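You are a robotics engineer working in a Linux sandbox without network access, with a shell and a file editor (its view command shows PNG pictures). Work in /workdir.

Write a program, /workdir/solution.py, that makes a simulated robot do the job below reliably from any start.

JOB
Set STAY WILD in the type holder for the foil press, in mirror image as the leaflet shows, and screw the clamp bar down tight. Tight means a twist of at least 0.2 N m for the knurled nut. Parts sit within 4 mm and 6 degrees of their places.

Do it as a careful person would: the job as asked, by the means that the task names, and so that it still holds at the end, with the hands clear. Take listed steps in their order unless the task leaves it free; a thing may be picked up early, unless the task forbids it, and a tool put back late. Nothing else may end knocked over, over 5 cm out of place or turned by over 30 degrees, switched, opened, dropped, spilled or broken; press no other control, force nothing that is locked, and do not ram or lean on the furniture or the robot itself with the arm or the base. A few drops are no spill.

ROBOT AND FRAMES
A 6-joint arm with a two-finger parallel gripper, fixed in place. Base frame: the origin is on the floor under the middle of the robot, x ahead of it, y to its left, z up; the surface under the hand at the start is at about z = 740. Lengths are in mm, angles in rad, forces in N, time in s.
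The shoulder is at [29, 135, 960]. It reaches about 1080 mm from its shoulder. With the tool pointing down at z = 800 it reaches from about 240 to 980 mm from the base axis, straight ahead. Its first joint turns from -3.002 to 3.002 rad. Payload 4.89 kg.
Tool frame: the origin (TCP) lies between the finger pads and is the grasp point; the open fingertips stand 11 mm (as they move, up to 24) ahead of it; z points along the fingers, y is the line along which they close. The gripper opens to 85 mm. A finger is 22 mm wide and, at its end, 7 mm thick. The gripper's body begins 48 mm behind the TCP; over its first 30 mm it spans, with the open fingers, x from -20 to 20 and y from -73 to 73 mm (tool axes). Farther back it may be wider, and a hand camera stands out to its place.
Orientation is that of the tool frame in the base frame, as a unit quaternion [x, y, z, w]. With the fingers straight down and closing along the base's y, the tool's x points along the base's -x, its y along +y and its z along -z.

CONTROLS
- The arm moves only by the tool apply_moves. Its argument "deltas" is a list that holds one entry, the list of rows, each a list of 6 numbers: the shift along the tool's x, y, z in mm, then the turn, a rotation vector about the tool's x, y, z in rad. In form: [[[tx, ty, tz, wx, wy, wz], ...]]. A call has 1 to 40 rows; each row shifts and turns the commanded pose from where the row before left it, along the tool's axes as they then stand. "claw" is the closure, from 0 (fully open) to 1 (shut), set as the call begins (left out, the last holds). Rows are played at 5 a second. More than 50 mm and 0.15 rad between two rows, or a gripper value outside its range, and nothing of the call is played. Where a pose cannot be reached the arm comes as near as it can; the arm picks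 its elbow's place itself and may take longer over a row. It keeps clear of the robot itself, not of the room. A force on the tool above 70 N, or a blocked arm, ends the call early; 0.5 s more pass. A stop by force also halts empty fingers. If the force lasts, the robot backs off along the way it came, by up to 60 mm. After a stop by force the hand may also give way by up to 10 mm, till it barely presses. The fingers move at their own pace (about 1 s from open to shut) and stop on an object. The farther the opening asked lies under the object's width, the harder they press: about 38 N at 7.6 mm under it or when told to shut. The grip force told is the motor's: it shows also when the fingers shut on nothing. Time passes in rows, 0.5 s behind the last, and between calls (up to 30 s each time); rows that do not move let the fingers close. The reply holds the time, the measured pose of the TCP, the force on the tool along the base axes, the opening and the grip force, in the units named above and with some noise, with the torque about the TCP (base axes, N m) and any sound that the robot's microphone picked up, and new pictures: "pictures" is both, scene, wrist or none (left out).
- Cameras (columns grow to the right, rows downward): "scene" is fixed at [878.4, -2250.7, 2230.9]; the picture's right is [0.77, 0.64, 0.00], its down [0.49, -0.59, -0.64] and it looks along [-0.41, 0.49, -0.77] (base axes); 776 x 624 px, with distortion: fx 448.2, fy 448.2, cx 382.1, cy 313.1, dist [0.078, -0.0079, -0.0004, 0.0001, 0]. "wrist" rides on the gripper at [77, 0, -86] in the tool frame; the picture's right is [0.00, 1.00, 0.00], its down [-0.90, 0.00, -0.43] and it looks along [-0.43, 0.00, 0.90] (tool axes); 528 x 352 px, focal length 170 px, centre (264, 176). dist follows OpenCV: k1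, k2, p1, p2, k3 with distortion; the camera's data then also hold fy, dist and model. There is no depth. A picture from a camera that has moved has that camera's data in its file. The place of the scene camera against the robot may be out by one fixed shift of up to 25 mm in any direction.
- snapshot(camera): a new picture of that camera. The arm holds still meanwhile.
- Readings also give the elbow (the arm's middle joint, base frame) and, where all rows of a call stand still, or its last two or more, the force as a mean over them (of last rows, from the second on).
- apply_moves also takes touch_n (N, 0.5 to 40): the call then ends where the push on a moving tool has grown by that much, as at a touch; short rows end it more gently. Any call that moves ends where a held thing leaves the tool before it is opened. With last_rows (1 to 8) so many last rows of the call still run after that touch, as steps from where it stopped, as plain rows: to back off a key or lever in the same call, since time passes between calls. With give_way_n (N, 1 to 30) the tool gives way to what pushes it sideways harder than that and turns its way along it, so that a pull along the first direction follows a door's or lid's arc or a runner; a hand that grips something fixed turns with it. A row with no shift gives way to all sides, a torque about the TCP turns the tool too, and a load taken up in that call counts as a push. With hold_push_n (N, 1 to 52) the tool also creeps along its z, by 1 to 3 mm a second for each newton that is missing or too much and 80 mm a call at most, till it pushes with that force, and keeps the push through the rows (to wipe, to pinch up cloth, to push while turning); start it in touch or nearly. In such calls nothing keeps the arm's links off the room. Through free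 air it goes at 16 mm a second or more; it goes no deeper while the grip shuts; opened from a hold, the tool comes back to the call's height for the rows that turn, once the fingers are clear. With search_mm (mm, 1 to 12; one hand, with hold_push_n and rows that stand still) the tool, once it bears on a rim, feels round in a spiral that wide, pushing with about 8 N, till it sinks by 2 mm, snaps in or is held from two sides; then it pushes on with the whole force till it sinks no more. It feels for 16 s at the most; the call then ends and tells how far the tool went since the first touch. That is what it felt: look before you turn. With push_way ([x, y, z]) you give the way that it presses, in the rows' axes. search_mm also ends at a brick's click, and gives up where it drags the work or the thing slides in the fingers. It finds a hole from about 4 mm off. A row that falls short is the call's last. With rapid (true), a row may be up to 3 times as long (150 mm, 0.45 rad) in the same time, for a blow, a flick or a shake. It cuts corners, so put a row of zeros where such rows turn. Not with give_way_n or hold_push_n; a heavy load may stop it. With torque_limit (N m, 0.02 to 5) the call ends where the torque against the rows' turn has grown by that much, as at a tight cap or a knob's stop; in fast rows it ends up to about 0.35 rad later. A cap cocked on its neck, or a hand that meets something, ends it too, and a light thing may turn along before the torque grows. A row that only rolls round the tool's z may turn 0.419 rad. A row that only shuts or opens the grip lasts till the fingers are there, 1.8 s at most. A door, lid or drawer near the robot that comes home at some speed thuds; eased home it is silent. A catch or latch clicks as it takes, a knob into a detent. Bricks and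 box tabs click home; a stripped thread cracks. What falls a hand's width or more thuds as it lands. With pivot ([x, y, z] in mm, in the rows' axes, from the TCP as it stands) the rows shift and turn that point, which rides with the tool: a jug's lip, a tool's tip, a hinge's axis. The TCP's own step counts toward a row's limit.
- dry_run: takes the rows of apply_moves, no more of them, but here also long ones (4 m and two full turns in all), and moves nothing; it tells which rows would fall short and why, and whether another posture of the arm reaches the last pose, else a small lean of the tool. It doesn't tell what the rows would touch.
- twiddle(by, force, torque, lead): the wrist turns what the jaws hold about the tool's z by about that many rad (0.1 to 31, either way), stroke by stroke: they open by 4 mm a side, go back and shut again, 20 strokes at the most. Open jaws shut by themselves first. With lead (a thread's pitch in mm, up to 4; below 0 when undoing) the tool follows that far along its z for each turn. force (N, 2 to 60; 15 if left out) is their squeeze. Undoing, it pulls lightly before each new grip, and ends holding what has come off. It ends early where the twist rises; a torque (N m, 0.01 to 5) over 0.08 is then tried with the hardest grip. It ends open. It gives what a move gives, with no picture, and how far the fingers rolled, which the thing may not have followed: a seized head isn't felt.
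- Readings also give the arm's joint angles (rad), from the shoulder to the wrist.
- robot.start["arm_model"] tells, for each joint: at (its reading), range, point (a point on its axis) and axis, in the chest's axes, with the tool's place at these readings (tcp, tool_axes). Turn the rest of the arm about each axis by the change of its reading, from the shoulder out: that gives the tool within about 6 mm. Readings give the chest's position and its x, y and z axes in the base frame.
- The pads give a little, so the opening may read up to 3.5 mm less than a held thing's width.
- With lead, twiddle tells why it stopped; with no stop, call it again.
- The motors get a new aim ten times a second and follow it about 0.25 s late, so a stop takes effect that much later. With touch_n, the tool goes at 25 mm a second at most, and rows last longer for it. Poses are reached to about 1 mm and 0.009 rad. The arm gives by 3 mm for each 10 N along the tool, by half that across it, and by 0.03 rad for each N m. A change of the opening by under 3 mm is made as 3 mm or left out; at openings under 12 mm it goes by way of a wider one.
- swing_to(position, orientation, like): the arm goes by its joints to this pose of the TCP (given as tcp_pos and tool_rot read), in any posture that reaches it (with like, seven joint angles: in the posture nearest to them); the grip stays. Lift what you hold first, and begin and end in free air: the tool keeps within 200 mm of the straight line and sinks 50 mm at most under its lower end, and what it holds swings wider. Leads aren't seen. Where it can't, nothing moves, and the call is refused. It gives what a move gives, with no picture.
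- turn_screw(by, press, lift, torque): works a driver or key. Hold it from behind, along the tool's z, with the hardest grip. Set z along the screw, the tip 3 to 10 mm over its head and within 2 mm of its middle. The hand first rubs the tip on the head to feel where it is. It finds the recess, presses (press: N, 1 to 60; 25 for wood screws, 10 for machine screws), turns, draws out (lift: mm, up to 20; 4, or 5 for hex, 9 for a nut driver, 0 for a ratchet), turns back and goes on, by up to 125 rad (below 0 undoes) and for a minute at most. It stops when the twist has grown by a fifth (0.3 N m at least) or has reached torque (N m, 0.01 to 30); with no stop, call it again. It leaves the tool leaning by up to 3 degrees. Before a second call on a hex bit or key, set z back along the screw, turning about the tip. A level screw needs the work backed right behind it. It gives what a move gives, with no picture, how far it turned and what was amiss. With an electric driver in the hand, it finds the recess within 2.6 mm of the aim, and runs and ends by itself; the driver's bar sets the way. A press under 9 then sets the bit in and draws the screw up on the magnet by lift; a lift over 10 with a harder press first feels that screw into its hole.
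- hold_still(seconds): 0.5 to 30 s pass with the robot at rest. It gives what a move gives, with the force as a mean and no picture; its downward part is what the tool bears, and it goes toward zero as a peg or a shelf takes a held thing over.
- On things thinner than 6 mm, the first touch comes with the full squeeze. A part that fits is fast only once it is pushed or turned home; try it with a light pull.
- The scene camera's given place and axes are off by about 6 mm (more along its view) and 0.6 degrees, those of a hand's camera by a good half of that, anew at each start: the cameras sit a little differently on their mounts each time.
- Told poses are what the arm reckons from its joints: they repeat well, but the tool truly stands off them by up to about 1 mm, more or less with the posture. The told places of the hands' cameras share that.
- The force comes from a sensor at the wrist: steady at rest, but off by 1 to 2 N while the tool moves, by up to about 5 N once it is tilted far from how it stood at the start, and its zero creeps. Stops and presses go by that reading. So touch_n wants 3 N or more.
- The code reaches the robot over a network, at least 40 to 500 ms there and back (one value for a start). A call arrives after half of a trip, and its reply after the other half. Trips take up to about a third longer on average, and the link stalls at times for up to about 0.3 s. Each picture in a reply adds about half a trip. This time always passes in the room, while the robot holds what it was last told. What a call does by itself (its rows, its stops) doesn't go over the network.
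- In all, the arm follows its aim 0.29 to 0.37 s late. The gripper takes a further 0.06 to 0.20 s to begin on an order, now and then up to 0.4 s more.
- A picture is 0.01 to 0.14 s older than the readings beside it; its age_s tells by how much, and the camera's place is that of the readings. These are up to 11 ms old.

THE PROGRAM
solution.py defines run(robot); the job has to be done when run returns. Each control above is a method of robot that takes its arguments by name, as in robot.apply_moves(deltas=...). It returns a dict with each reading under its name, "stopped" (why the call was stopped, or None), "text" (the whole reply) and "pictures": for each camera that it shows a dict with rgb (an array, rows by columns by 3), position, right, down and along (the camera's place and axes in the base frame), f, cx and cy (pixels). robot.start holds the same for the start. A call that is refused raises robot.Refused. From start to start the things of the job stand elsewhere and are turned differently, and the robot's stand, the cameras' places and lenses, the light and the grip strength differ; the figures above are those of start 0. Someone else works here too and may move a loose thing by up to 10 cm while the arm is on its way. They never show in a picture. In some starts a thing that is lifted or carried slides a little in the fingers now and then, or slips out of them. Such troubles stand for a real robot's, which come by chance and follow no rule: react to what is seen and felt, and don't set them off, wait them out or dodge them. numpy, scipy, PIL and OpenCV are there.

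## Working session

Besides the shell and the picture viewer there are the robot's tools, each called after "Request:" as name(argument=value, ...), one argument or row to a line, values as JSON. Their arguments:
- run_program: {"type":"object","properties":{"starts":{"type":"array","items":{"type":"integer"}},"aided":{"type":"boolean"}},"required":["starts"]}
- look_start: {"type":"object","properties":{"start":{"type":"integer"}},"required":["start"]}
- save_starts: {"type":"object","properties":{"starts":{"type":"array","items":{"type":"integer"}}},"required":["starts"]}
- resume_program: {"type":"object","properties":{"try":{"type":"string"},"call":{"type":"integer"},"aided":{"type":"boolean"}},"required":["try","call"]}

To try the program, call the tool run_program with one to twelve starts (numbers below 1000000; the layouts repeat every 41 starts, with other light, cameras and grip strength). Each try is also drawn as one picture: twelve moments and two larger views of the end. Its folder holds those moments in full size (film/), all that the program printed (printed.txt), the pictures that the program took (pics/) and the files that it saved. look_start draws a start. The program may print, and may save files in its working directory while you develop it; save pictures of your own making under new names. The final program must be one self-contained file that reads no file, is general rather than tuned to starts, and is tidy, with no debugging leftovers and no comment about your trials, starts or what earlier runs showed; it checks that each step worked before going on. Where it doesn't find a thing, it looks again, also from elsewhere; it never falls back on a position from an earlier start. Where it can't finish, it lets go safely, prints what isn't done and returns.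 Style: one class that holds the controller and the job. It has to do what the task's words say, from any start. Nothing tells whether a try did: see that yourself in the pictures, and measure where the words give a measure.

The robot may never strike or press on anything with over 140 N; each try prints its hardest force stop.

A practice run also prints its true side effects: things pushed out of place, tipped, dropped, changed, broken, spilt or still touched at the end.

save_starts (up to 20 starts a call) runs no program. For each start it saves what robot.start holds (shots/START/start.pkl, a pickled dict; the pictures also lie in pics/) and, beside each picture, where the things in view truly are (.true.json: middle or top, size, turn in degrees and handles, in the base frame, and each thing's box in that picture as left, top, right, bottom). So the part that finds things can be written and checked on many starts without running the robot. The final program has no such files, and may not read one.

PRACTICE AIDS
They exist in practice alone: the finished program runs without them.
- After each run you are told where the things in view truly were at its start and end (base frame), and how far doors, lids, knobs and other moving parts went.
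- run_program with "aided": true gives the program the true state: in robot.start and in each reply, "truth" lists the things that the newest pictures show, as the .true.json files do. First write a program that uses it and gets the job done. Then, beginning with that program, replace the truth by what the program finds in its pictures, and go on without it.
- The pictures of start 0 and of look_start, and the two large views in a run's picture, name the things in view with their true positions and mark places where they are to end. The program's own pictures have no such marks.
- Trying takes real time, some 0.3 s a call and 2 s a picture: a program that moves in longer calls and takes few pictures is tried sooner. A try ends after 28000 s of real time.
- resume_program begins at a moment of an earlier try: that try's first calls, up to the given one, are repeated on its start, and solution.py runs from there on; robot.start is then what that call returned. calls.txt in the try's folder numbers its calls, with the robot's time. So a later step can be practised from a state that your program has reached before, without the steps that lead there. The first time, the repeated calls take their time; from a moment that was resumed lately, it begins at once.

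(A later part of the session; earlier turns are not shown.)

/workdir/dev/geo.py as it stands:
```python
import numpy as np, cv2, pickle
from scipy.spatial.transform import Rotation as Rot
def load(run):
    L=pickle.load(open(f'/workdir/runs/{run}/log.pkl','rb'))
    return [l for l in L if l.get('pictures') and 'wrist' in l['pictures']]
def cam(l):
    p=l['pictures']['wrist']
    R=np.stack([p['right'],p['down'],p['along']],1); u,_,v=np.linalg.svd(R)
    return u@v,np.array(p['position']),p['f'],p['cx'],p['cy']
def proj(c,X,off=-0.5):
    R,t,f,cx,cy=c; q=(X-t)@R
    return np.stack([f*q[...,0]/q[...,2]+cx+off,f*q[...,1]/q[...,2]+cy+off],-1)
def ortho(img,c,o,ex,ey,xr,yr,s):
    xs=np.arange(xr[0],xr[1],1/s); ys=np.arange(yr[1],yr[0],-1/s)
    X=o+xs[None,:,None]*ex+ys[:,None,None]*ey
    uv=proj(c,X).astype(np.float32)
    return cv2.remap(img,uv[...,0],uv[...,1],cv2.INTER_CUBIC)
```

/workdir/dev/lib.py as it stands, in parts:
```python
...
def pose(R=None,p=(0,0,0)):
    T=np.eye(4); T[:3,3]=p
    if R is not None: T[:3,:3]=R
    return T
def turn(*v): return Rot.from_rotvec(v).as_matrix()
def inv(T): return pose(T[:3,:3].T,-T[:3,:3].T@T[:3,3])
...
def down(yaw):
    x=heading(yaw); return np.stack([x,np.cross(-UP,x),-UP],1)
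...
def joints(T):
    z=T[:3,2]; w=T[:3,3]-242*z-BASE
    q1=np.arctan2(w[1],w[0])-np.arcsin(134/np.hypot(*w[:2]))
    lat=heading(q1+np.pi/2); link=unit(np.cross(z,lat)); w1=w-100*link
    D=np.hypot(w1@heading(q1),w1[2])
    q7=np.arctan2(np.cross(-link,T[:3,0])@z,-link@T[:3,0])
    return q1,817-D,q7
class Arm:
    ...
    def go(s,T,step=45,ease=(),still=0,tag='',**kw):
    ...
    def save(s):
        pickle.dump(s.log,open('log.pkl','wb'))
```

View /workdir/dev/m.png

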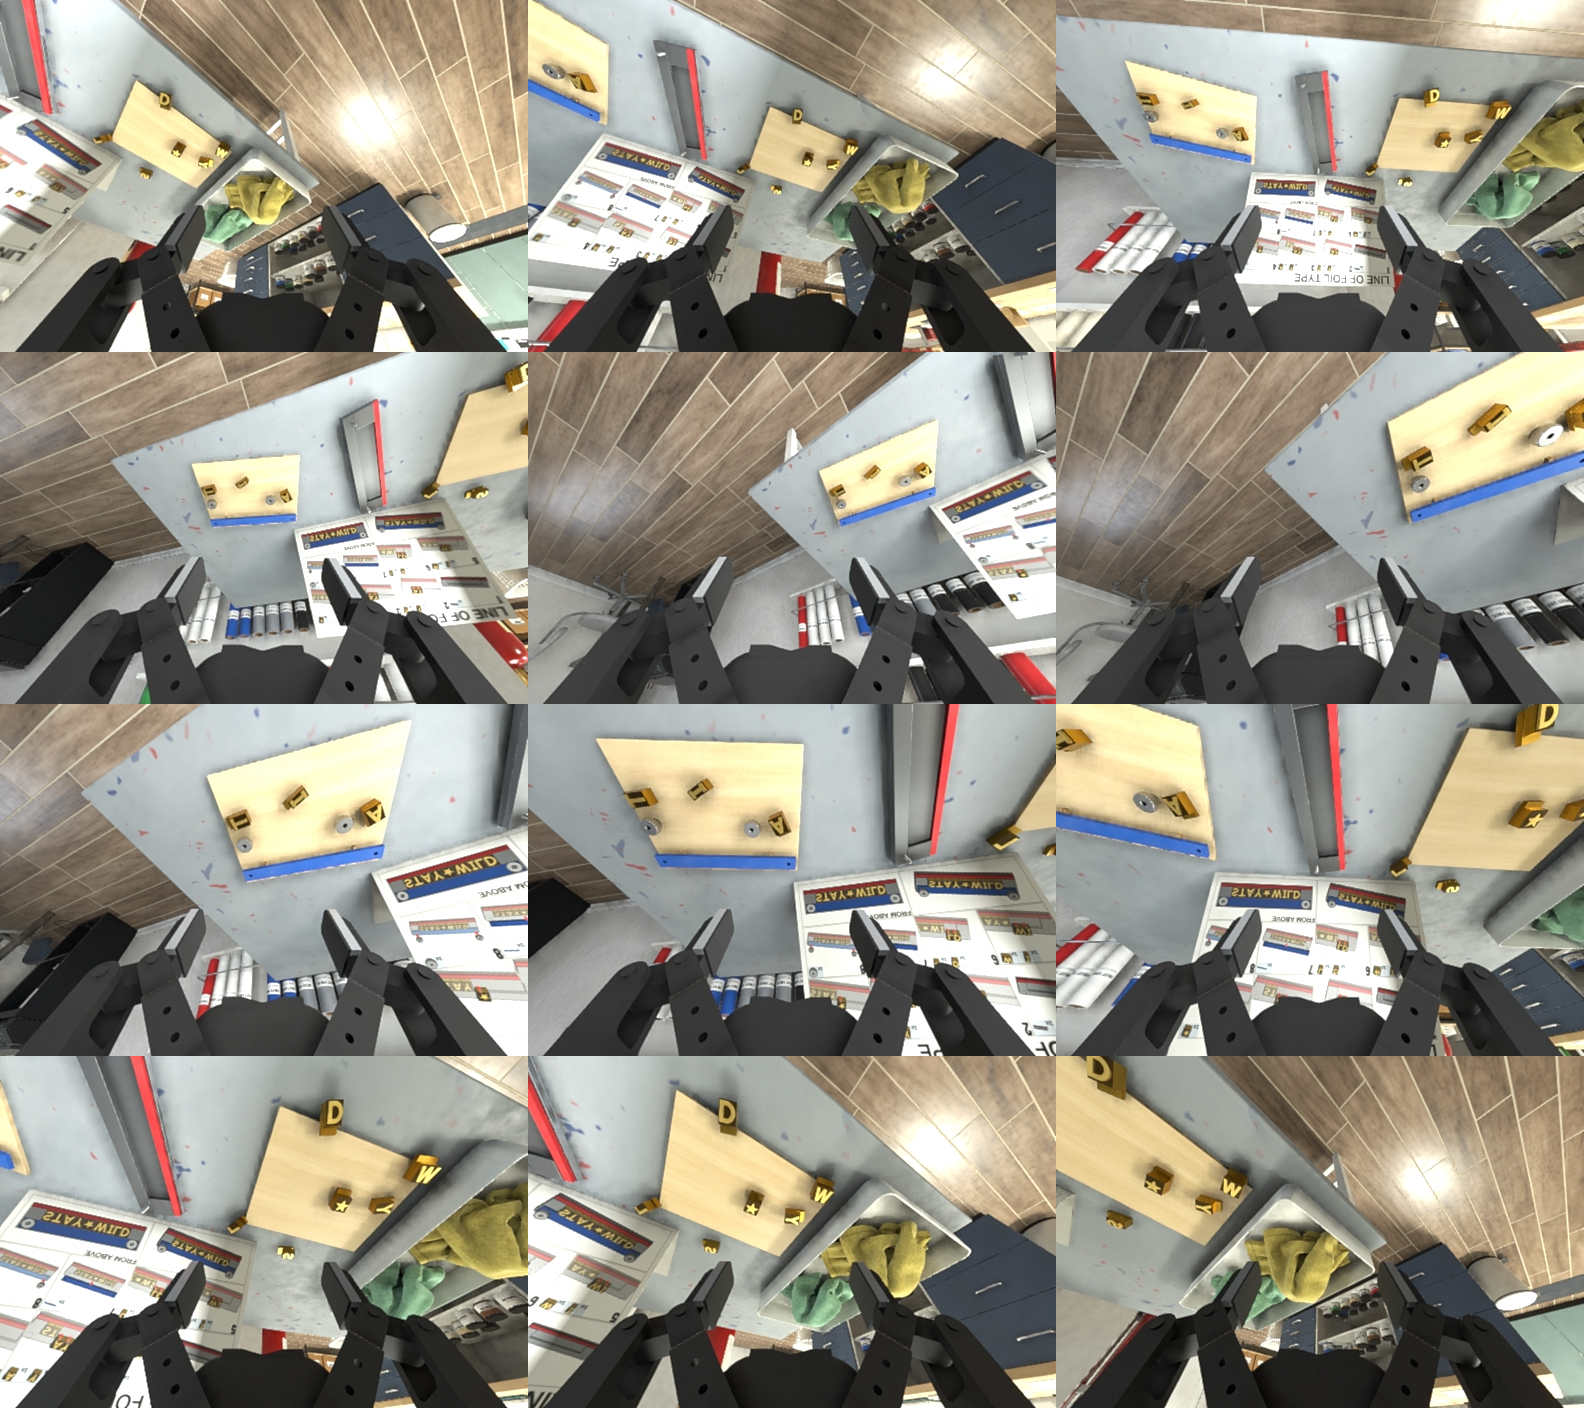

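```bash
cd /workdir && python -c "
import json,glob
for f in sorted(glob.glob('shots/19/pics/*.true.json')):
    print(f)
    d=json.load(open(f))
    for t in (d if isinstance(d,list) else d.get('things',d)): print(t)
"; cat runs/005_start19/calls.txt | head -8; ls runs/005_start19
```

```text
shots/19/pics/000_scene.true.json
{'name': 'type holder', 'centre': [547.0, 487.0, 761.0], 'size': [260.0, 70.0, 43.0], 'yaw': -34.0, 'tilt': 0, 'foot_top_z': [740.0, 783.0], 'box': [148, 352, 189, 399]}
{'name': 'letter s type block', 'centre': [430.0, 817.0, 752.0], 'size': [19.0, 36.0, 23.0], 'yaw': -83.0, 'tilt': 0, 'foot_top_z': [740.0, 763.0], 'box': [81, 419, 91, 429]}
{'name': 'letter t type block', 'centre': [814.0, 194.0, 760.0], 'size': [20.0, 36.0, 23.0], 'yaw': -113.0, 'tilt': 0, 'foot_top_z': [748.0, 771.0], 'box': [218, 318, 224, 325]}
{'name': 'letter a type block', 'centre': [679.0, 279.0, 760.0], 'size': [23.0, 36.0, 23.0], 'yaw': -5.0, 'tilt': 0, 'foot_top_z': [748.0, 771.0], 'box': [206, 338, 215, 346]}
{'name': 'letter y type block', 'centre': [209.0, 750.0, 760.0], 'size': [22.0, 36.0, 23.0], 'yaw': -106.0, 'tilt': 0, 'foot_top_z': [748.0, 771.0], 'box': [105, 451, 116, 460]}
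{'name': 'star type block', 'centre': [305.0, 707.0, 760.0], 'size': [25.0, 36.0, 23.0], 'yaw': -41.0, 'tilt': 0, 'foot_top_z': [748.0, 771.0], 'box': [114, 428, 128, 437]}
{'name': 'letter w type block', 'centre': [411.0, 657.0, 760.0], 'size': [30.0, 36.0, 23.0], 'yaw': -137.0, 'tilt': 0, 'foot_top_z': [748.0, 771.0], 'box': [124, 405, 138, 415]}
{'name': 'letter i type block', 'centre': [739.0, 237.0, 760.0], 'size': [13.0, 36.0, 23.0], 'yaw': 3.0, 'tilt': 0, 'foot_top_z': [748.0, 771.0], 'box': [212, 328, 220, 335]}
{'name': 'letter l type block', 'centre': [519.0, 700.0, 752.0], 'size': [17.0, 36.0, 23.0], 'yaw': 145.0, 'tilt': 0, 'foot_top_z': [740.0, 763.0], 'box': [111, 394, 123, 401]}
{'name': 'letter d type block', 'centre': [365.0, 577.0, 760.0], 'size': [21.0, 36.0, 23.0], 'yaw': -68.0, 'tilt': 0, 'foot_top_z': [748.0, 771.0], 'box': [150, 405, 160, 414]}
{'name': 'clamp bar', 'centre': [806.0, 330.0, 760.0], 'size': [252.0, 25.0, 8.0], 'yaw': -36.0, 'tilt': 0, 'foot_top_z': [756.0, 764.0], 'box': [180, 314, 206, 348]}
{'name': 'knurled nut', 'centre': [723.0, 308.0, 758.0], 'size': [25.0, 25.0, 21.0], 'yaw': -36.0, 'tilt': 0, 'foot_top_z': [748.0, 769.0], 'box': [198, 335, 205, 341]}
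{'name': 'knurled nut', 'centre': [854.0, 215.0, 758.0], 'size': [25.0, 25.0, 21.0], 'yaw': -36.0, 'tilt': 0, 'foot_top_z': [748.0, 769.0], 'box': [211, 315, 218, 321]}
{'name': 'clamp bar board', 'centre': [765.0, 271.0, 748.0], 'size': [260.0, 200.0, 16.0], 'yaw': -36.0, 'tilt': 0, 'foot_top_z': [740.0, 756.0], 'box': [176, 315, 237, 353]}
shots/19/pics/000_wrist.true.json
{'name': 'type holder', 'centre': [547.0, 487.0, 761.0], 'size': [260.0, 70.0, 43.0], 'yaw': -34.0, 'tilt': 0, 'foot_top_z': [740.0, 783.0], 'box': [382, 59, 528, 199]}
{'name': 'letter s type block', 'centre': [430.0, 817.0, 752.0], 'size': [19.0, 36.0, 23.0], 'yaw': -83.0, 'tilt': 0, 'foot_top_z': [740.0, 763.0]}
{'name': 'letter t type block', 'centre': [814.0, 194.0, 760.0], 'size': [20.0, 36.0, 23.0], 'yaw': -113.0, 'tilt': 0, 'foot_top_z': [748.0, 771.0], 'box': [281, 236, 296, 252]}
{'name': 'letter a type block', 'centre': [679.0, 279.0, 760.0], 'size': [23.0, 36.0, 23.0], 'yaw': -5.0, 'tilt': 0, 'foot_top_z': [748.0, 771.0], 'box': [321, 193, 340, 207]}
{'name': 'letter y type block', 'centre': [209.0, 750.0, 760.0], 'size': [22.0, 36.0, 23.0], 'yaw': -106.0, 'tilt': 0, 'foot_top_z': [748.0, 771.0]}
{'name': 'star type block', 'centre': [305.0, 707.0, 760.0], 'size': [25.0, 36.0, 23.0], 'yaw': -41.0, 'tilt': 0, 'foot_top_z': [748.0, 771.0]}
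{'name': 'letter w type block', 'centre': [411.0, 657.0, 760.0], 'size': [30.0, 36.0, 23.0], 'yaw': -137.0, 'tilt': 0, 'foot_top_z': [748.0, 771.0]}
{'name': 'letter i type block', 'centre': [739.0, 237.0, 760.0], 'size': [13.0, 36.0, 23.0], 'yaw': 3.0, 'tilt': 0, 'foot_top_z': [748.0, 771.0], 'box': [300, 216, 317, 227]}
{'name': 'letter l type block', 'centre': [519.0, 700.0, 752.0], 'size': [17.0, 36.0, 23.0], 'yaw': 145.0, 'tilt': 0, 'foot_top_z': [740.0, 763.0]}
{'name': 'letter d type block', 'centre': [365.0, 577.0, 760.0], 'size': [21.0, 36.0, 23.0], 'yaw': -68.0, 'tilt': 0, 'foot_top_z': [748.0, 771.0]}
{'name': 'clamp bar', 'centre': [806.0, 330.0, 760.0], 'size': [252.0, 25.0, 8.0], 'yaw': -36.0, 'tilt': 0, 'foot_top_z': [756.0, 764.0], 'box': [305, 206, 389, 273]}
{'name': 'knurled nut', 'centre': [723.0, 308.0, 758.0], 'size': [25.0, 25.0, 21.0], 'yaw': -36.0, 'tilt': 0, 'foot_top_z': [748.0, 769.0]}
{'name': 'knurled nut', 'centre': [854.0, 215.0, 758.0], 'size': [25.0, 25.0, 21.0], 'yaw': -36.0, 'tilt': 0, 'foot_top_z': [748.0, 769.0], 'box': [290, 250, 301, 262]}
{'name': 'clamp bar board', 'centre': [765.0, 271.0, 748.0], 'size': [260.0, 200.0, 16.0], 'yaw': -36.0, 'tilt': 0, 'foot_top_z': [740.0, 756.0], 'box': [257, 164, 389, 266]}
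1 2.2 s apply_moves
2 8.1 s apply_moves
3 14.0 s apply_moves
4 20.1 s apply_moves
5 22.5 s apply_moves
6 25.5 s apply_moves
7 28.1 s apply_moves
8 30.3 s apply_moves
calls.txt
film
film.png
log.pkl
pics
printed.txt
solution.py
```

```bash
cd /workdir && cat > dev/e1.py <<'EOF'
def tip_ahead(w): return 24-57.15+np.sqrt(57.15**2-(w/2-6.2)**2)
def run(robot):
    A=Arm(robot); out=open('out.txt','w')
    import builtins; _p=builtins.print; builtins.print=lambda *a,**k:_p(*a,file=out,flush=True)
    try: job(robot,A)
    finally: A.save(); builtins.print=_p
def job(robot,A):
    def truth():
        l=robot.snapshot(camera='scene'); return {t['name']+(str(i) if 'nut' in t['name'] else ''):t for i,t in enumerate(l['truth'])}
    TR=truth()
    def fr(t,z): return pose(turn(0,0,np.radians(t['yaw'])),(*t['centre'][:2],z))
    H=fr(TR['type holder'],740)
    names=['letter s','letter t','letter a','letter y','star','letter w','letter i','letter l','letter d']
    W=[19,20,23,22,25,30,13,17,21]
    def sh(x=0,y=0,z=0): return pose(None,(x,y,z))
    def fine(T,tag='fine',**kw):
        for k in range(4):
            E=inv(T)@A.T
            if np.linalg.norm(E[:3,3])<.3 and np.linalg.norm(Rot.from_matrix(E[:3,:3]).as_rotvec())<.006: break
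            A.go(T,step=2,still=1,tag=tag)
    def rel(v,step,tag,**kw):
        l=A.go(pose(A.T[:3,:3],A.T[:3,3]+H[:3,:3]@v),step=step,tag=tag,**kw)
        print('   in H',np.round((inv(H)@A.T)[:3,3],2),'F',np.round(H[:3,:3].T@l['wrist_force'],1),'M',np.round(H[:3,:3].T@l['wrist_torque'],2)); return l
    edge=96.5
    for n,w in zip(names,W):
        TR.update(truth()); t=TR[n+' type block']; B=fr(t,t['foot_top_z'][0])
        gx=min(0,w/2-1.5-11)
        best=None
        for a in (0,np.pi):
            G=pose(down(a),(gx,-4,10.5+tip_ahead(28)))
            s=max(abs(joints(B@G)[2]),abs(joints(H@G)[2]))
            if best is None or s<best[0]: best=(s,G)
        G=best[1]; print('==',n,best[0])
        A.go(B@sh(z=70)@G,claw=1-46/85,ease=(.4,.1),tag='hover',pictures='wrist')
        A.go(B@G,step=15,ease=(.4,.1),still=1,tag='down'); fine(B@G)
        A.go(A.T,claw=1,tag='shut'); print(A.last['text'])
        A.go(B@sh(z=70)@G,tag='lift',pictures='wrist')
        x=edge-w/2-(4 if n!='letter d' else 1.5)
        P=H@sh(x,-4-2,9.5)
        A.go(P@sh(z=60)@G,ease=(.4,.1),tag='over')
        A.go(P@sh(z=14)@G,step=15,ease=(.4,.1),still=1,tag='near',pictures='wrist'); fine(P@sh(z=14)@G)
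        l=rel([0,0,-16],1.5,'rail',touch_n=4); print(l['text'])
        rel([0,0,1],1,'up',still=2)
        l=rel([0,5,0],.5,'ledge',touch_n=3); print(l['text'])
        rel([0,-1,0],.5,'back',still=2)
        l=rel([0,0,-12],1,'floor',touch_n=5); print(l['text'])
        rel([0,0,1],1,'up',still=2)
        if n!='letter d': l=rel([8,0,0],.7,'pack',touch_n=3); print(l['text'])
        A.go(A.T,claw=1-35/85,tag='open')
        rel([0,0,60],20,'leave',pictures='wrist')
        edge-=w
EOF
cat dev/lib.py dev/e1.py > solution.py
```

```text
(no output)
```

Request:
run_program(
  starts=[19],
  aided=true,
)

```text
start 19: the program ran to its end; ended at 469 s after 200 calls; force stops 0; side effects: none; picture: runs/008_start19/film.png
truly, at the start (base frame, mm): type holder middle [547.0, 487.0, 761.0], turned -34.0 degrees; letter s type block middle [430.0, 817.0, 752.0], turned -83.0 degrees; letter t type block middle [814.0, 194.0, 760.0], turned -113.0 degrees; letter a type block middle [679.0, 279.0, 760.0], turned -5.0 degrees; letter y type block middle [209.0, 750.0, 760.0], turned -106.0 degrees; star type block middle [305.0, 707.0, 760.0], turned -41.0 degrees; letter w type block middle [411.0, 657.0, 760.0], turned -137.0 degrees; letter i type block middle [739.0, 237.0, 760.0], turned 3.0 degrees; letter l type block middle [519.0, 700.0, 752.0], turned 145.0 degrees; letter d type block middle [365.0, 577.0, 760.0], turned -68.0 degrees; clamp bar middle [806.0, 330.0, 760.0], turned -36.0 degrees; knurled nut middle [723.0, 308.0, 758.0], turned -36.0 degrees; knurled nut middle [854.0, 215.0, 758.0], turned -36.0 degrees; clamp bar board middle [765.0, 271.0, 748.0], turned -36.0 degrees
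truly, at the end (base frame, mm): type holder middle [547.0, 487.0, 761.0], turned -34.0 degrees; letter s type block middle [617.0, 436.0, 765.0], turned -34.0 degrees; letter a type block middle [586.0, 456.0, 765.0], turned -34.0 degrees; letter y type block middle [212.0, 747.0, 760.0], turned -108.0 degrees; star type block middle [548.0, 481.0, 765.0], turned -34.0 degrees; letter w type block middle [525.0, 496.0, 765.0], turned -34.0 degrees; letter i type block middle [507.0, 509.0, 765.0], turned -34.0 degrees; letter l type block middle [494.0, 517.0, 765.0], turned -34.0 degrees; letter d type block middle [474.0, 531.0, 765.0], turned -34.0 degrees; clamp bar middle [807.0, 329.0, 760.0], turned -36.0 degrees; knurled nut middle [724.0, 308.0, 758.0], turned -36.0 degrees; type board middle [332.0, 700.0, 744.0], turned -46.0 degrees; foil type leaflet middle [736.0, 666.0, 873.0], turned -45.0 degrees; clamp bar board middle [765.0, 271.0, 748.0], turned -36.0 degrees
```

```bash
cd /workdir && cut -c1-230 runs/008_start19/out.txt | head -120; grep -n "shut go\|==\|in H" runs/008_start19/out.txt | cut -c1-200 | tail -75
```

```text
== letter s 1.9567096180912666
hover go [425.7 819.5 844. ] err [-0.14 -0.56  0.27] rot [-0.0013 -0.0015  0.0018] F [-0.1, -0.8, -0.4] w 46.4 t 6.0 None
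down go [425.7 819.5 774. ] err [ 0.65 -0.46  0.17] rot [0.0053 0.006  0.0018] F [-0.2, 0.1, 0.0] w 46.4 t 9.1 None
fine go [425.7 819.5 774. ] err [0.28 0.1  0.17] rot [-0.0042 -0.0017  0.0018] F [0.3, -0.3, -0.4] w 46.4 t 10.7 None
fine go [425.7 819.5 774. ] err [0.28 0.1  0.17] rot [-0.0028 -0.0002 -0.0066] F [0.3, -0.5, -0.2] w 46.4 t 12.4 None
fine go [425.7 819.5 774. ] err [-0.97 -0.36  0.17] rot [-0.0028 -0.0002  0.0018] F [0.0, -0.3, 0.0] w 46.4 t 14.0 None
fine go [425.7 819.5 774. ] err [ 0.05  0.37 -1.03] rot [ 0.0101 -0.0036  0.0018] F [0.4, -0.2, -0.4] w 46.4 t 15.6 None
shut go [425.3 819.4 775. ] err [0. 0. 0.] rot [-0.0002  0.0028 -0.    ] F [0.3, -0.6, -0.3] w 28.1 t 17.4 None
t: 17.4
tcp_pos: [425.3, 819.4, 775.0]
tool_rot: [0.748, -0.663, 0.003, -0.004]
wrist_force: [0.3, -0.6, -0.3]
mean force: [0.21, -0.37, -0.21]
wrist_torque: [0.09, 0.0, 0.01]
grip_width: 28.1
finger_force: 23.9
joint angles: [1.004, 1.241, 0.0, 0.541, 1.789, 1.578, -0.688]
elbow: [270.1, 343.2, 1098.0]
joints allow a turn about the tool's z of: [3.665, -2.269]
chest position: [-0.1, -0.0, 959.9]
chest axes: [[1.0, 0.0, 0.0], [0.0, 1.0, 0.0], [0.0, 0.0, 1.0]]
lift go [425.7 819.5 844. ] err [0.17 0.19 0.77] rot [-0.0028 -0.0002  0.0018] F [0.4, 0.1, -1.7] w 28.1 t 19.0 None
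over go [607.7 434.  843.5] err [ 1.12 -1.51  0.07] rot [-0.0006 -0.0019 -0.0049] F [0.6, -0.2, -1.5] w 28.1 t 22.8 None
near go [607.7 434.  797.5] err [-0.24 -0.47 -0.23] rot [-0.0006 -0.0019  0.0052] F [-0.1, -0.5, -1.1] w 28.1 t 25.4 None
fine go [607.7 434.  797.5] err [-0.34  0.44 -0.03] rot [ 0.0023  0.0077 -0.0049] F [0.7, -0.2, -1.2] w 28.1 t 27.3 None
fine go [607.7 434.  797.5] err [0.54 0.33 0.37] rot [-0.0012 -0.0038  0.0052] F [0.5, -0.1, -1.0] w 28.1 t 28.9 None
fine go [607.7 434.  797.5] err [-0.65 -0.56 -0.23] rot [ 0.0007 -0.0044 -0.0049] F [0.2, -0.3, -0.9] w 28.1 t 30.4 None
fine go [607.7 434.  797.5] err [ 0.54  0.33 -0.03] rot [-0.0002  0.0063  0.0033] F [0.2, -0.2, -1.0] w 28.1 t 32.0 None
rail go [608.  433.4 781.5] err [ -0.06  -0.02 -13.2 ] rot [0. 0. 0.] F [0.4, 0.1, 0.4] w 28.1 t 34.1 stopped in row 5: the force on the tool changed by as much as was asked; the commanded pose now lies on the row's line, as far a
   in H [ 80.41 -10.3   54.7 ] F [0.3 0.3 0.4] M [-0.03  0.04  0.01]
t: 34.1
tcp_pos: [607.9, 433.5, 794.7]
tool_rot: [0.956, -0.294, 0.003, 0.001]
wrist_force: [0.4, 0.1, 0.4]
wrist_torque: [0.0, 0.05, 0.01]
grip_width: 28.1
finger_force: 24.0
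joint angles: [0.478, 0.716, 0.0, 1.529, 2.246, 1.574, -2.066]
elbow: [303.9, 134.0, 1280.9]
joints allow a turn about the tool's z of: [5.061, -0.873]
chest position: [-0.1, -0.0, 959.9]
chest axes: [[1.0, 0.0, 0.0], [0.0, 1.0, 0.0], [0.0, 0.0, 1.0]]
stopped in row 5: the force on the tool changed by as much as was asked; the commanded pose now lies on the row's line, as far along as the tool got
up go [607.9 433.5 795.7] err [0.19 0.11 0.4 ] rot [0. 0. 0.] F [0.3, -0.3, -1.1] w 28.1 t 36.0 None
   in H [ 80.6  -10.41  55.3 ] F [ 0.4 -0.1 -1.1] M [0.03 0.07 0.01]
ledge go [610.8 437.4 795.3] err [-0.4   1.54 -0.  ] rot [0. 0. 0.] F [-0.4, -1.1, -1.5] w 28.1 t 39.2 stopped in row 10: the force on the tool changed by as much as was asked; the commanded pose now lies on the row's line, as far
   in H [80.19 -6.94 55.3 ] F [ 0.3 -1.1 -1.5] M [0.04 0.05 0.  ]
t: 39.2
tcp_pos: [609.6, 436.4, 795.3]
tool_rot: [0.956, -0.294, 0.003, 0.001]
wrist_force: [-0.4, -1.1, -1.5]
wrist_torque: [0.06, 0.02, 0.0]
grip_width: 28.1
finger_force: 23.7
joint angles: [0.48, 0.721, 0.0, 1.517, 2.239, 1.574, -2.063]
elbow: [305.0, 136.0, 1279.0]
joints allow a turn about the tool's z of: [5.061, -0.873]
chest position: [-0.1, -0.0, 959.9]
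chest axes: [[1.0, 0.0, 0.0], [0.0, 1.0, 0.0], [0.0, 0.0, 1.0]]
stopped in row 10: the force on the tool changed by as much as was asked; the commanded pose now lies on the row's line, as far along as the tool got
back go [609.  435.6 795.3] err [ 0.23 -0.31 -0.5 ] rot [0. 0. 0.] F [0.0, -0.6, -1.5] w 28.1 t 41.1 None
   in H [80.42 -7.64 55.8 ] F [ 0.3 -0.5 -1.5] M [0.06 0.06 0.02]
floor go [609.4 435.7 783.8] err [ 0.06  0.22 -4.3 ] rot [ 0.0019 -0.0006  0.0019] F [0.4, 0.3, 0.1] w 28.1 t 44.5 stopped in row 12: the force on the tool changed by as much as was asked; the commanded pose now lies on the row's 
   in H [80.45 -7.86 48.1 ] F [0.2 0.5 0.1] M [0.03 0.03 0.02]
t: 44.5
tcp_pos: [609.3, 435.5, 788.1]
tool_rot: [0.956, -0.295, 0.003, 0.0]
wrist_force: [0.4, 0.3, 0.1]
wrist_torque: [0.04, 0.01, 0.02]
grip_width: 28.1
finger_force: 23.4
joint angles: [0.48, 0.73, 0.0, 1.524, 2.257, 1.574, -2.065]
elbow: [308.1, 136.9, 1277.0]
joints allow a turn about the tool's z of: [5.061, -0.873]
chest position: [-0.1, -0.0, 959.9]
chest axes: [[1.0, 0.0, 0.0], [0.0, 1.0, 0.0], [0.0, 0.0, 1.0]]
stopped in row 12: the force on the tool changed by as much as was asked; the commanded pose now lies on the row's line, as far along as the tool got
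up go [609.3 435.5 789.1] err [-0.06 -0.08  0.3 ] rot [-0.0025 -0.0013 -0.0019] F [0.4, -0.2, -1.4] w 28.1 t 46.3 None
   in H [80.39 -7.77 48.8 ] F [ 0.4  0.1 -1.4] M [0.03 0.07 0.02]
pack go [615.9 431.1 788.8] err [-4.81  0.28  0.38] rot [ 0.0019 -0.0006  0.    ] F [-0.5, 0.6, -0.7] w 28.1 t 49.1 stopped in row 9: the force on the tool changed by as much as was asked; the commanded pose now lies on the row's 
   in H [83.58 -8.03 48.4 ] F [-0.8  0.2 -0.7] M [0.02 0.06 0.02]
t: 49.1
tcp_pos: [611.8, 433.6, 788.4]
tool_rot: [0.956, -0.294, 0.002, 0.0]
wrist_force: [-0.5, 0.6, -0.7]
wrist_torque: [0.05, 0.04, 0.02]
grip_width: 28.1
finger_force: 23.9
joint angles: [0.475, 0.73, 0.0, 1.52, 2.253, 1.574, -2.07]
elbow: [309.1, 135.9, 1277.1]
joints allow a turn about the tool's z of: [5.061, -0.873]
chest position: [-0.1, -0.0, 959.9]
chest axes: [[1.0, 0.0, 0.0], [0.0, 1.0, 0.0], [0.0, 0.0, 1.0]]
stopped in row 9: the force on the tool changed by as much as was asked; the commanded pose now lies on the row's line, as far along as the tool got
open go [611.8 433.6 788.4] err [ 0.31 -0.09 -0.7 ] rot [-0.0019  0.0006 -0.    ] F [0.0, -0.3, -0.3] w 35.2 t 50.7 None
leave go [612.1 433.5 849.1] err [-0.22  0.03 -0.3 ] rot [0.0025 0.0013 0.    ] F [0.4, -0.5, -0.1] w 35.2 t 52.5 None
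   in H [ 83.67  -7.98 109.4 ] F [ 0.6 -0.2 -0.1] M [0.03 0.08 0.  ]
== letter t 1.9573998497302534
hover go [811.3 197.9 852. ] err [-0.4  -0.6   1.17] rot [-0.0011  0.0017 -0.0028] F [0.2, -0.3, -0.3] w 46.4 t 57.1 None
down go [811.3 197.9 782. ] err [-0.99  0.31 -9.33] rot [-0.0133  0.0056 -0.0028] F [-5.7, -0.1, 19.7] w 49.1 t 60.2 None
fine go [811.3 197.9 782. ] err [-0.21 -0.14  6.87] rot [ 0.0083 -0.0089  0.0045] F [-0.5, 2.0, 5.3] w 51.2 t 63.4 None
fine go [811.3 197.9 782. ] err [ 0.55 -0.67  2.27] rot [ 0.0033  0.0022 -0.0028] F [1.9, -1.4, 2.0] w 49.6 t 65.6 None
fine go [811.3 197.9 782. ] err [ 0.19  0.02 -0.03] rot [ 0.0033  0.0022 -0.0028] F [1.8, -1.2, 1.8] w 48.8 t 67.4 None
shut go [811.2 197.7 782. ] err [-0.24  0.21  1.  ] rot [-0.0039  0.0022 -0.    ] F [-0.1, -0.4, 0.3] w 0.0 t 69.6 None
t: 69.6
tcp_pos: [811.1, 198.0, 781.0]
tool_rot: [-0.553, 0.833, -0.001, -0.002]
wrist_force: [-0.1, -0.4, 0.3]
mean force: [-1.28, 0.69, 4.5]
wrist_torque: [0.08, -0.02, 0.0]
grip_width: 0.0
finger_force: 17.5
joint angles: [0.086, 0.892, 0.0, 1.225, 2.115, 1.576, -1.087]
elbow: [389.0, 34.9, 1226.9]
joints allow a turn about the tool's z of: [4.014, -1.92]
chest position: [-0.1, -0.0, 959.9]
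chest axes: [[1.0, 0.0, 0.0], [0.0, 1.0, 0.0], [0.0, 0.0, 1.0]]
lift go [811.3 197.9 852. ] err [ 0.21  0.34 -0.53] rot [ 0.0016 -0.0061  0.0045] F [0.3, -0.4, -0.8] w 0.0 t 71.2 None
over go [592.  444.6 843.5] err [-0.23  0.52 -0.13] rot [-0.0019  0.0006 -0.0049] F [0.5, -0.5, -0.4] w 0.0 t 75.1 None
near go [592.  444.6 797.5] err [ 0.43 -0.29 -0.03] rot [-0.0025 -0.0013  0.0052] F [0.1, -0.2, -0.5] w 0.0 t 77.8 None
142:   in H [60.69 -5.39 42.1 ] F [ 0.1 -0.4 -0.1] M [0.07 0.01 0.01]
156:   in H [60.5  -6.36 41.7 ] F [ 0.   0.  -0.3] M [0.01 0.02 0.  ]
158:   in H [60.8  -6.27 37.2 ] F [ 0.5 -0.2  0.4] M [0.05 0.06 0.  ]
173:   in H [60.89 -6.22 38.2 ] F [ 0.   0.  -0.2] M [ 0.01 -0.    0.02]
175:   in H [66.76 -5.99 38.2 ] F [-0.9 -0.1 -0.3] M [0.04 0.01 0.  ]
191:   in H [66.74 -6.49 98.3 ] F [-0.2 -0.2 -0.6] M [ 0.04 -0.01  0.  ]
192:== letter a 1.1821238668785623
199:shut go [678.4 275.2 782.1] err [-0.1   0.01  0.  ] rot [ 0.0021  0.0019 -0.    ] F [0.2, -0.5, -0.5] w 28.1 t 125.8 None
219:   in H [40.63 -9.27 53.7 ] F [0.5 1.  0.1] M [0.01 0.08 0.01]
234:   in H [ 40.55 -10.04  54.6 ] F [ 0.4 -0.2 -1.6] M [0.04 0.1  0.01]
236:   in H [40.28 -7.33 54.3 ] F [ 0.3 -0.8 -1.4] M [ 0.01  0.08 -0.01]
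251:   in H [40.51 -8.38 54.9 ] F [ 0.1 -0.1 -1.7] M [ 0.02  0.05 -0.01]
253:   in H [40.43 -8.43 47.3 ] F [-0.   0.4  0.2] M [ 0.01 -0.04  0.02]
268:   in H [40.68 -8.27 47.9 ] F [-0.   0.2 -1.3] M [-0.03  0.01  0.02]
270:   in H [48.8  -8.33 48.4 ] F [-0.1 -0.2 -1.7] M [ 0.04  0.01 -0.01]
285:   in H [ 49.14  -8.47 107.9 ] F [ 0.4 -0.1 -0.7] M [ 0.04  0.09 -0.02]
286:== letter y 1.9587794345703253
293:shut go [205.4 751.9 781.5] err [0.  0.  0.1] rot [0. 0. 0.] F [-1.1, -1.3, 4.6] w 55.9 t 180.2 None
315:   in H [ 17.53 -10.25  41.3 ] F [ 0.2  0.2 -0.2] M [-0.01  0.07  0.02]
329:   in H [ 17.36 -10.    42.2 ] F [ 0.4 -0.4 -0.2] M [0.07 0.09 0.01]
331:   in H [17.64 -5.23 42.3 ] F [ 0.5 -0.2 -0.2] M [0.04 0.06 0.  ]
345:   in H [17.84 -6.06 42.4 ] F [-0.   0.2 -0.3] M [-0.03  0.01 -0.01]
347:   in H [17.7  -6.03 37.4 ] F [0.7 0.4 0.5] M [0.04 0.11 0.01]
362:   in H [17.73 -5.89 38.4 ] F [ 0.3 -0.1 -0.2] M [0.03 0.06 0.01]
364:   in H [26.16 -5.88 38.2 ] F [ 0.3 -0.1 -0.1] M [0.03 0.04 0.  ]
379:   in H [26.72 -6.35 97.9 ] F [ 0.2 -0.2 -0.5] M [ 0.04  0.04 -0.01]
380:== star 1.7738360553445267
387:shut go [302.2 703.6 782.4] err [-0.01  0.14 -0.1 ] rot [-0.0026 -0.0012 -0.    ] F [0.2, -0.4, -0.1] w 28.1 t 238.6 None
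409:   in H [-4.33 -8.95 55.1 ] F [ 0.1  4.1 -2.8] M [0.11 0.07 0.05]
424:   in H [-4.3 -9.9 56.8] F [-0.1  0.1 -1.5] M [-0.01  0.01 -0.02]
426:   in H [-4.73 -7.65 56.6 ] F [ 0.4 -0.9 -2. ] M [0.03 0.12 0.  ]
441:   in H [-4.7 -8.6 56.8] F [ 0.4 -0.1 -1.4] M [ 0.01  0.06 -0.01]
443:   in H [-4.61 -8.54 50.1 ] F [0.3 0.3 0.1] M [0.05 0.05 0.  ]
458:   in H [-4.61 -8.54 50.5 ] F [ 0.1  0.3 -1.3] M [-0.05  0.02  0.02]
460:   in H [ 3.76 -8.44 50.5 ] F [ 0.4 -0.2 -1.7] M [ 0.02  0.06 -0.02]
475:   in H [  3.68  -8.13 110.8 ] F [ 0.8 -0.1 -0.3] M [ 0.03  0.1  -0.01]
476:== letter w 1.9608466077957183
479:shut go [408.3 660.1 781.9] err [0. 0. 0.] rot [0. 0. 0.] F [0.6, -0.5, 0.3] w 28.1 t 283.4 None
501:   in H [-31.71  -8.96  52.4 ] F [ 0.1  3.7 -3.2] M [ 0.17  0.03 -0.04]
516:   in H [-31.32  -9.9   54.  ] F [ 0.4  0.1 -2.1] M [-0.01  0.08 -0.01]
518:   in H [-31.66  -7.6   54.  ] F [ 0.9 -0.7 -2.9] M [ 0.02  0.16 -0.01]
533:   in H [-31.6   -8.41  54.4 ] F [ 0.4  0.1 -2.2] M [-0.01  0.08 -0.01]
535:   in H [-31.68  -8.46  47.  ] F [0.6 0.3 0.5] M [-0.01  0.03  0.01]
550:   in H [-31.68  -8.46  47.5 ] F [ 0.4 -0.4 -1.6] M [0.06 0.07 0.  ]
552:   in H [-23.5   -8.61  48.2 ] F [-0.4  0.2 -1.9] M [-0.03  0.03 -0.02]
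567:   in H [-23.31  -8.72 107.7 ] F [ 0.8  0.1 -0.4] M [-0.    0.13 -0.01]
568:== letter i 1.1890305407634927
575:shut go [733.6 232.6 781.7] err [ 0.11 -0.09  0.1 ] rot [-0.0042  0.0079  0.002 ] F [0.2, 0.3, 0.0] w 28.1 t 337.5 None
596:   in H [-58.94  -9.    52.8 ] F [0.5 1.3 0. ] M [0.02 0.13 0.02]
611:   in H [-59.33  -9.86  53.9 ] F [ 0.5 -0.  -1.1] M [0.01 0.09 0.01]
613:   in H [-59.62  -7.28  53.9 ] F [ 0.7 -0.7 -1. ] M [-0.04  0.09 -0.03]
628:   in H [-59.25  -8.36  53.8 ] F [ 0.5  0.1 -0.5] M [-0.    0.09  0.  ]
630:   in H [-59.39  -8.34  46.6 ] F [ 0.6 -0.1  0.9] M [ 0.05  0.07 -0.01]
645:   in H [-59.45  -8.61  47.5 ] F [ 0.4  0.  -0.8] M [ 0.02  0.06 -0.01]
647:   in H [-51.43  -8.16  47.4 ] F [-0.1  0.1 -1. ] M [-0.03  0.09 -0.01]
662:   in H [-51.24  -8.26 107.6 ] F [ 0.4  0.1 -0.7] M [ 0.01  0.06 -0.02]
663:== letter l 1.7052372907576228
666:shut go [524.8 700.9 774. ] err [-0.06 -0.08 -0.2 ] rot [-0.0005 -0.0082 -0.    ] F [0.5, -0.6, -0.2] w 28.1 t 385.5 None
684:   in H [-71.73  -8.82  52.9 ] F [0.5 1.3 0.1] M [0.03 0.07 0.01]
699:   in H [-71.64  -9.85  54.  ] F [ 0.4  0.7 -0.4] M [ 0.03  0.08 -0.01]
701:   in H [-72.15  -7.66  53.9 ] F [ 0.2 -0.7 -1.1] M [0.03 0.03 0.01]
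716:   in H [-72.04  -8.54  53.7 ] F [ 0.1 -0.7 -1.3] M [0.11 0.   0.01]
718:   in H [-71.79  -8.02  46.9 ] F [ 0.5  0.6 -0.3] M [0.01 0.08 0.01]
733:   in H [-72.04  -8.18  48.1 ] F [ 0.3  0.1 -0.9] M [0.01 0.06 0.01]
735:   in H [-62.94  -8.44  48.1 ] F [-0.5 -0.3 -1.5] M [ 0.06 -0.07 -0.01]
750:   in H [-63.27  -8.66 108.  ] F [ 0.6 -0.1 -0.8] M [0.02 0.09 0.  ]
751:== letter d 1.958089788733556
758:shut go [360.5 576.9 782.1] err [-0.09 -0.04  0.  ] rot [0. 0. 0.] F [0.2, 0.0, -0.4] w 28.1 t 436.3 None
780:   in H [-86.28 -10.67  54.1 ] F [0.1 0.2 0. ] M [-0.03  0.02  0.03]
795:   in H [-86.34 -10.59  54.8 ] F [ 0.2 -0.1 -1.4] M [0.04 0.01 0.02]
797:   in H [-86.58  -7.74  54.8 ] F [-0.  -1.6 -1.1] M [0.06 0.04 0.02]
812:   in H [-86.6   -8.59  54.7 ] F [ 0.1 -0.2 -1.8] M [0.03 0.04 0.  ]
814:   in H [-86.44  -8.12  47.1 ] F [ 0.8  0.1 -0.4] M [0.07 0.15 0.03]
829:   in H [-86.46  -8.26  47.7 ] F [ 0.5 -0.5 -1.3] M [0.08 0.09 0.01]
832:   in H [-86.52  -8.54 107.8 ] F [ 0.7 -0.4 -1.1] M [0.07 0.12 0.01]
```

View /workdir/runs/008_start19/film.png

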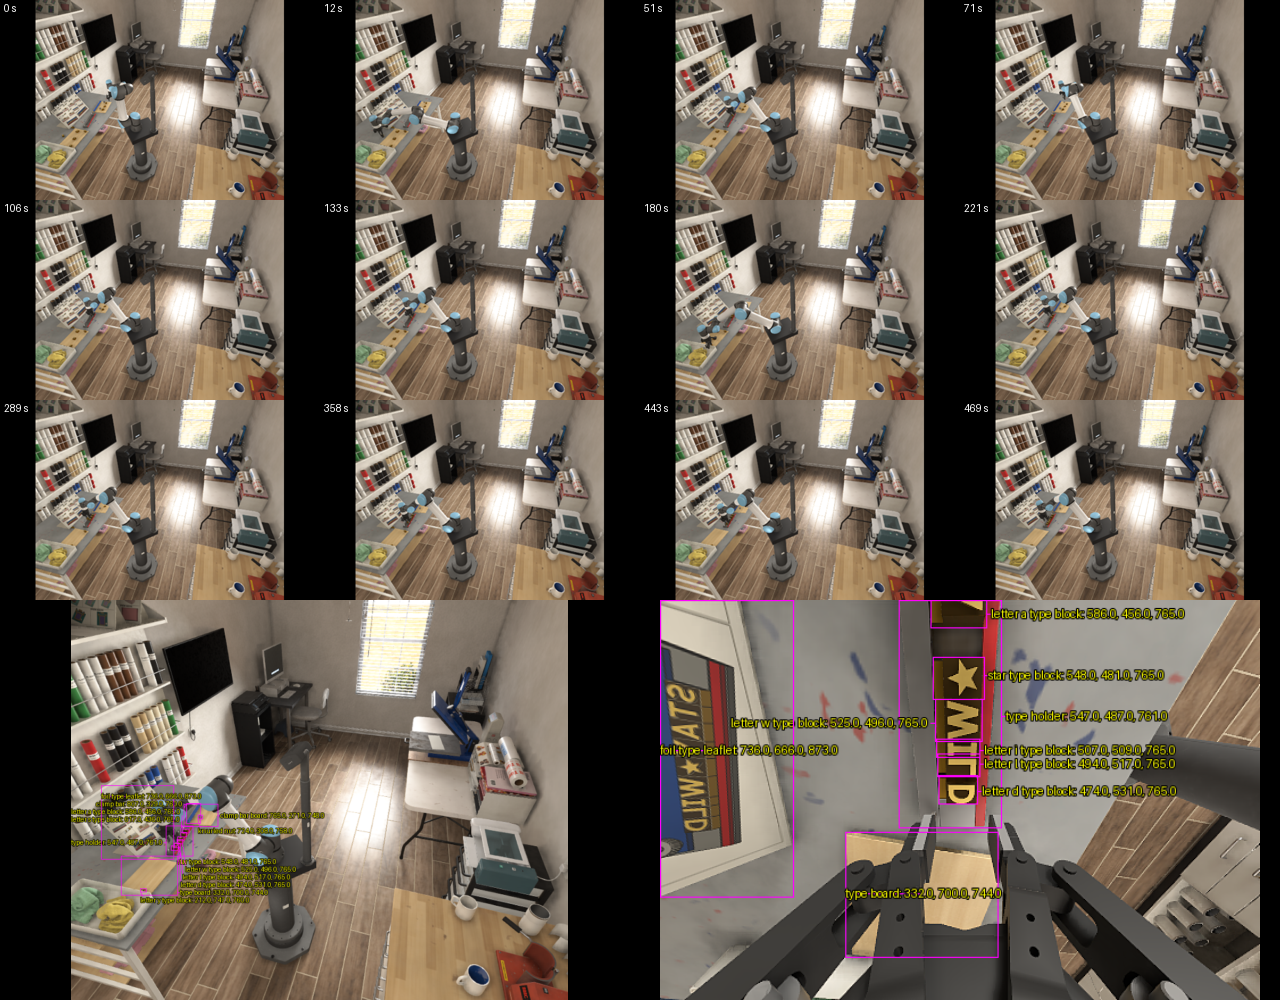

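```bash
cd /workdir/dev && python -c "
from geo import *
L=load('008_start19')
print([(i,l['tag']) for i,l in enumerate(L)][:18])
ims=[L[i]['pictures']['wrist']['rgb'] for i in (1,2,3,5,6,8,13,14,19)]
cv2.imwrite('m.png',np.vstack([np.hstack(ims[i*3:i*3+3]) for i in range(3)])[:,:,::-1])
for i in (0,1,2,3,4,5,6,7,8,9,12,13,14,15):
  print(i,L[i]['t'],[(t['name'][:9],t['centre'],t['yaw'],t['tilt']) for t in L[i]['truth'] if t['name'][:8] in('letter t','letter y')])
"; sed -n 286,293p ../runs/008_start19/out.txt
```

```text
[(0, ''), (1, 'hover'), (2, 'lift'), (3, 'near'), (4, 'leave'), (5, 'hover'), (6, 'lift'), (7, 'near'), (8, 'leave'), (9, 'hover'), (10, 'lift'), (11, 'near'), (12, 'leave'), (13, 'hover'), (14, 'lift'), (15, 'near'), (16, 'leave'), (17, 'hover')]
0 0.0 [('letter t ', [814.0, 194.0, 760.0], -113.0, 0), ('letter y ', [209.0, 750.0, 760.0], -106.0, 0)]
1 6.0 [('letter t ', [814.0, 194.0, 760.0], -113.0, 0), ('letter y ', [209.0, 750.0, 760.0], -106.0, 0)]
2 19.0 [('letter t ', [814.0, 194.0, 760.0], -113.0, 0), ('letter y ', [209.0, 750.0, 760.0], -106.0, 0)]
3 25.4 [('letter t ', [814.0, 194.0, 760.0], -113.0, 0), ('letter y ', [209.0, 750.0, 760.0], -106.0, 0)]
4 52.5 [('letter t ', [814.0, 194.0, 760.0], -113.0, 0), ('letter y ', [209.0, 750.0, 760.0], -106.0, 0)]
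5 57.1 [('letter t ', [814.0, 194.0, 760.0], -113.0, 0), ('letter y ', [209.0, 750.0, 760.0], -106.0, 0)]
6 71.2 [('letter t ', [784.0, 192.0, 760.0], -116.0, 0), ('letter y ', [209.0, 750.0, 760.0], -106.0, 0)]
7 77.8 [('letter y ', [209.0, 750.0, 760.0], -106.0, 0)]
8 107.9 [('letter y ', [209.0, 750.0, 760.0], -106.0, 0)]
9 114.3 [('letter t ', [784.0, 192.0, 760.0], -116.0, 0), ('letter y ', [209.0, 750.0, 760.0], -106.0, 0)]
12 157.9 [('letter t ', [784.0, 192.0, 760.0], -116.0, 0), ('letter y ', [209.0, 750.0, 760.0], -106.0, 0)]
13 163.3 [('letter t ', [784.0, 192.0, 760.0], -116.0, 0), ('letter y ', [209.0, 750.0, 760.0], -106.0, 0)]
14 182.6 [('letter t ', [784.0, 192.0, 760.0], -116.0, 0), ('letter y ', [212.0, 747.0, 760.0], -108.0, 0)]
15 189.3 [('letter t ', [784.0, 192.0, 760.0], -116.0, 0), ('letter y ', [212.0, 747.0, 760.0], -108.0, 0)]
== letter y 1.9587794345703253
hover go [205.6 752.5 852. ] err [-1.37 -0.58 -0.53] rot [0.0024 0.0068 0.0001] F [0.5, -0.5, -0.6] w 46.4 t 163.3 None
down go [205.6 752.5 782. ] err [-1.01 -0.06 -6.63] rot [-0.0004 -0.0128  0.0001] F [-0.6, -1.9, 13.3] w 55.9 t 166.4 None
fine go [205.6 752.5 782. ] err [-0.65  0.47  2.47] rot [-0.0028  0.0004  0.0001] F [-1.3, 3.3, 7.4] w 57.1 t 168.6 None
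fine go [205.6 752.5 782. ] err [0.43 0.26 2.17] rot [-0.0056  0.0008  0.0001] F [-1.1, 1.9, 4.5] w 56.4 t 170.5 None
fine go [205.6 752.5 782. ] err [ 0.61 -0.21 -0.43] rot [ 0.0028 -0.0004  0.0001] F [-1.8, -0.3, 4.6] w 55.9 t 172.2 None
fine go [205.6 752.5 782. ] err [ 0.67 -0.02  0.47] rot [ 0.0028 -0.0004  0.0001] F [-1.1, -1.3, 4.8] w 55.9 t 173.9 None
shut go [205.4 751.9 781.5] err [0.  0.  0.1] rot [0. 0. 0.] F [-1.1, -1.3, 4.6] w 55.9 t 180.2 None
```

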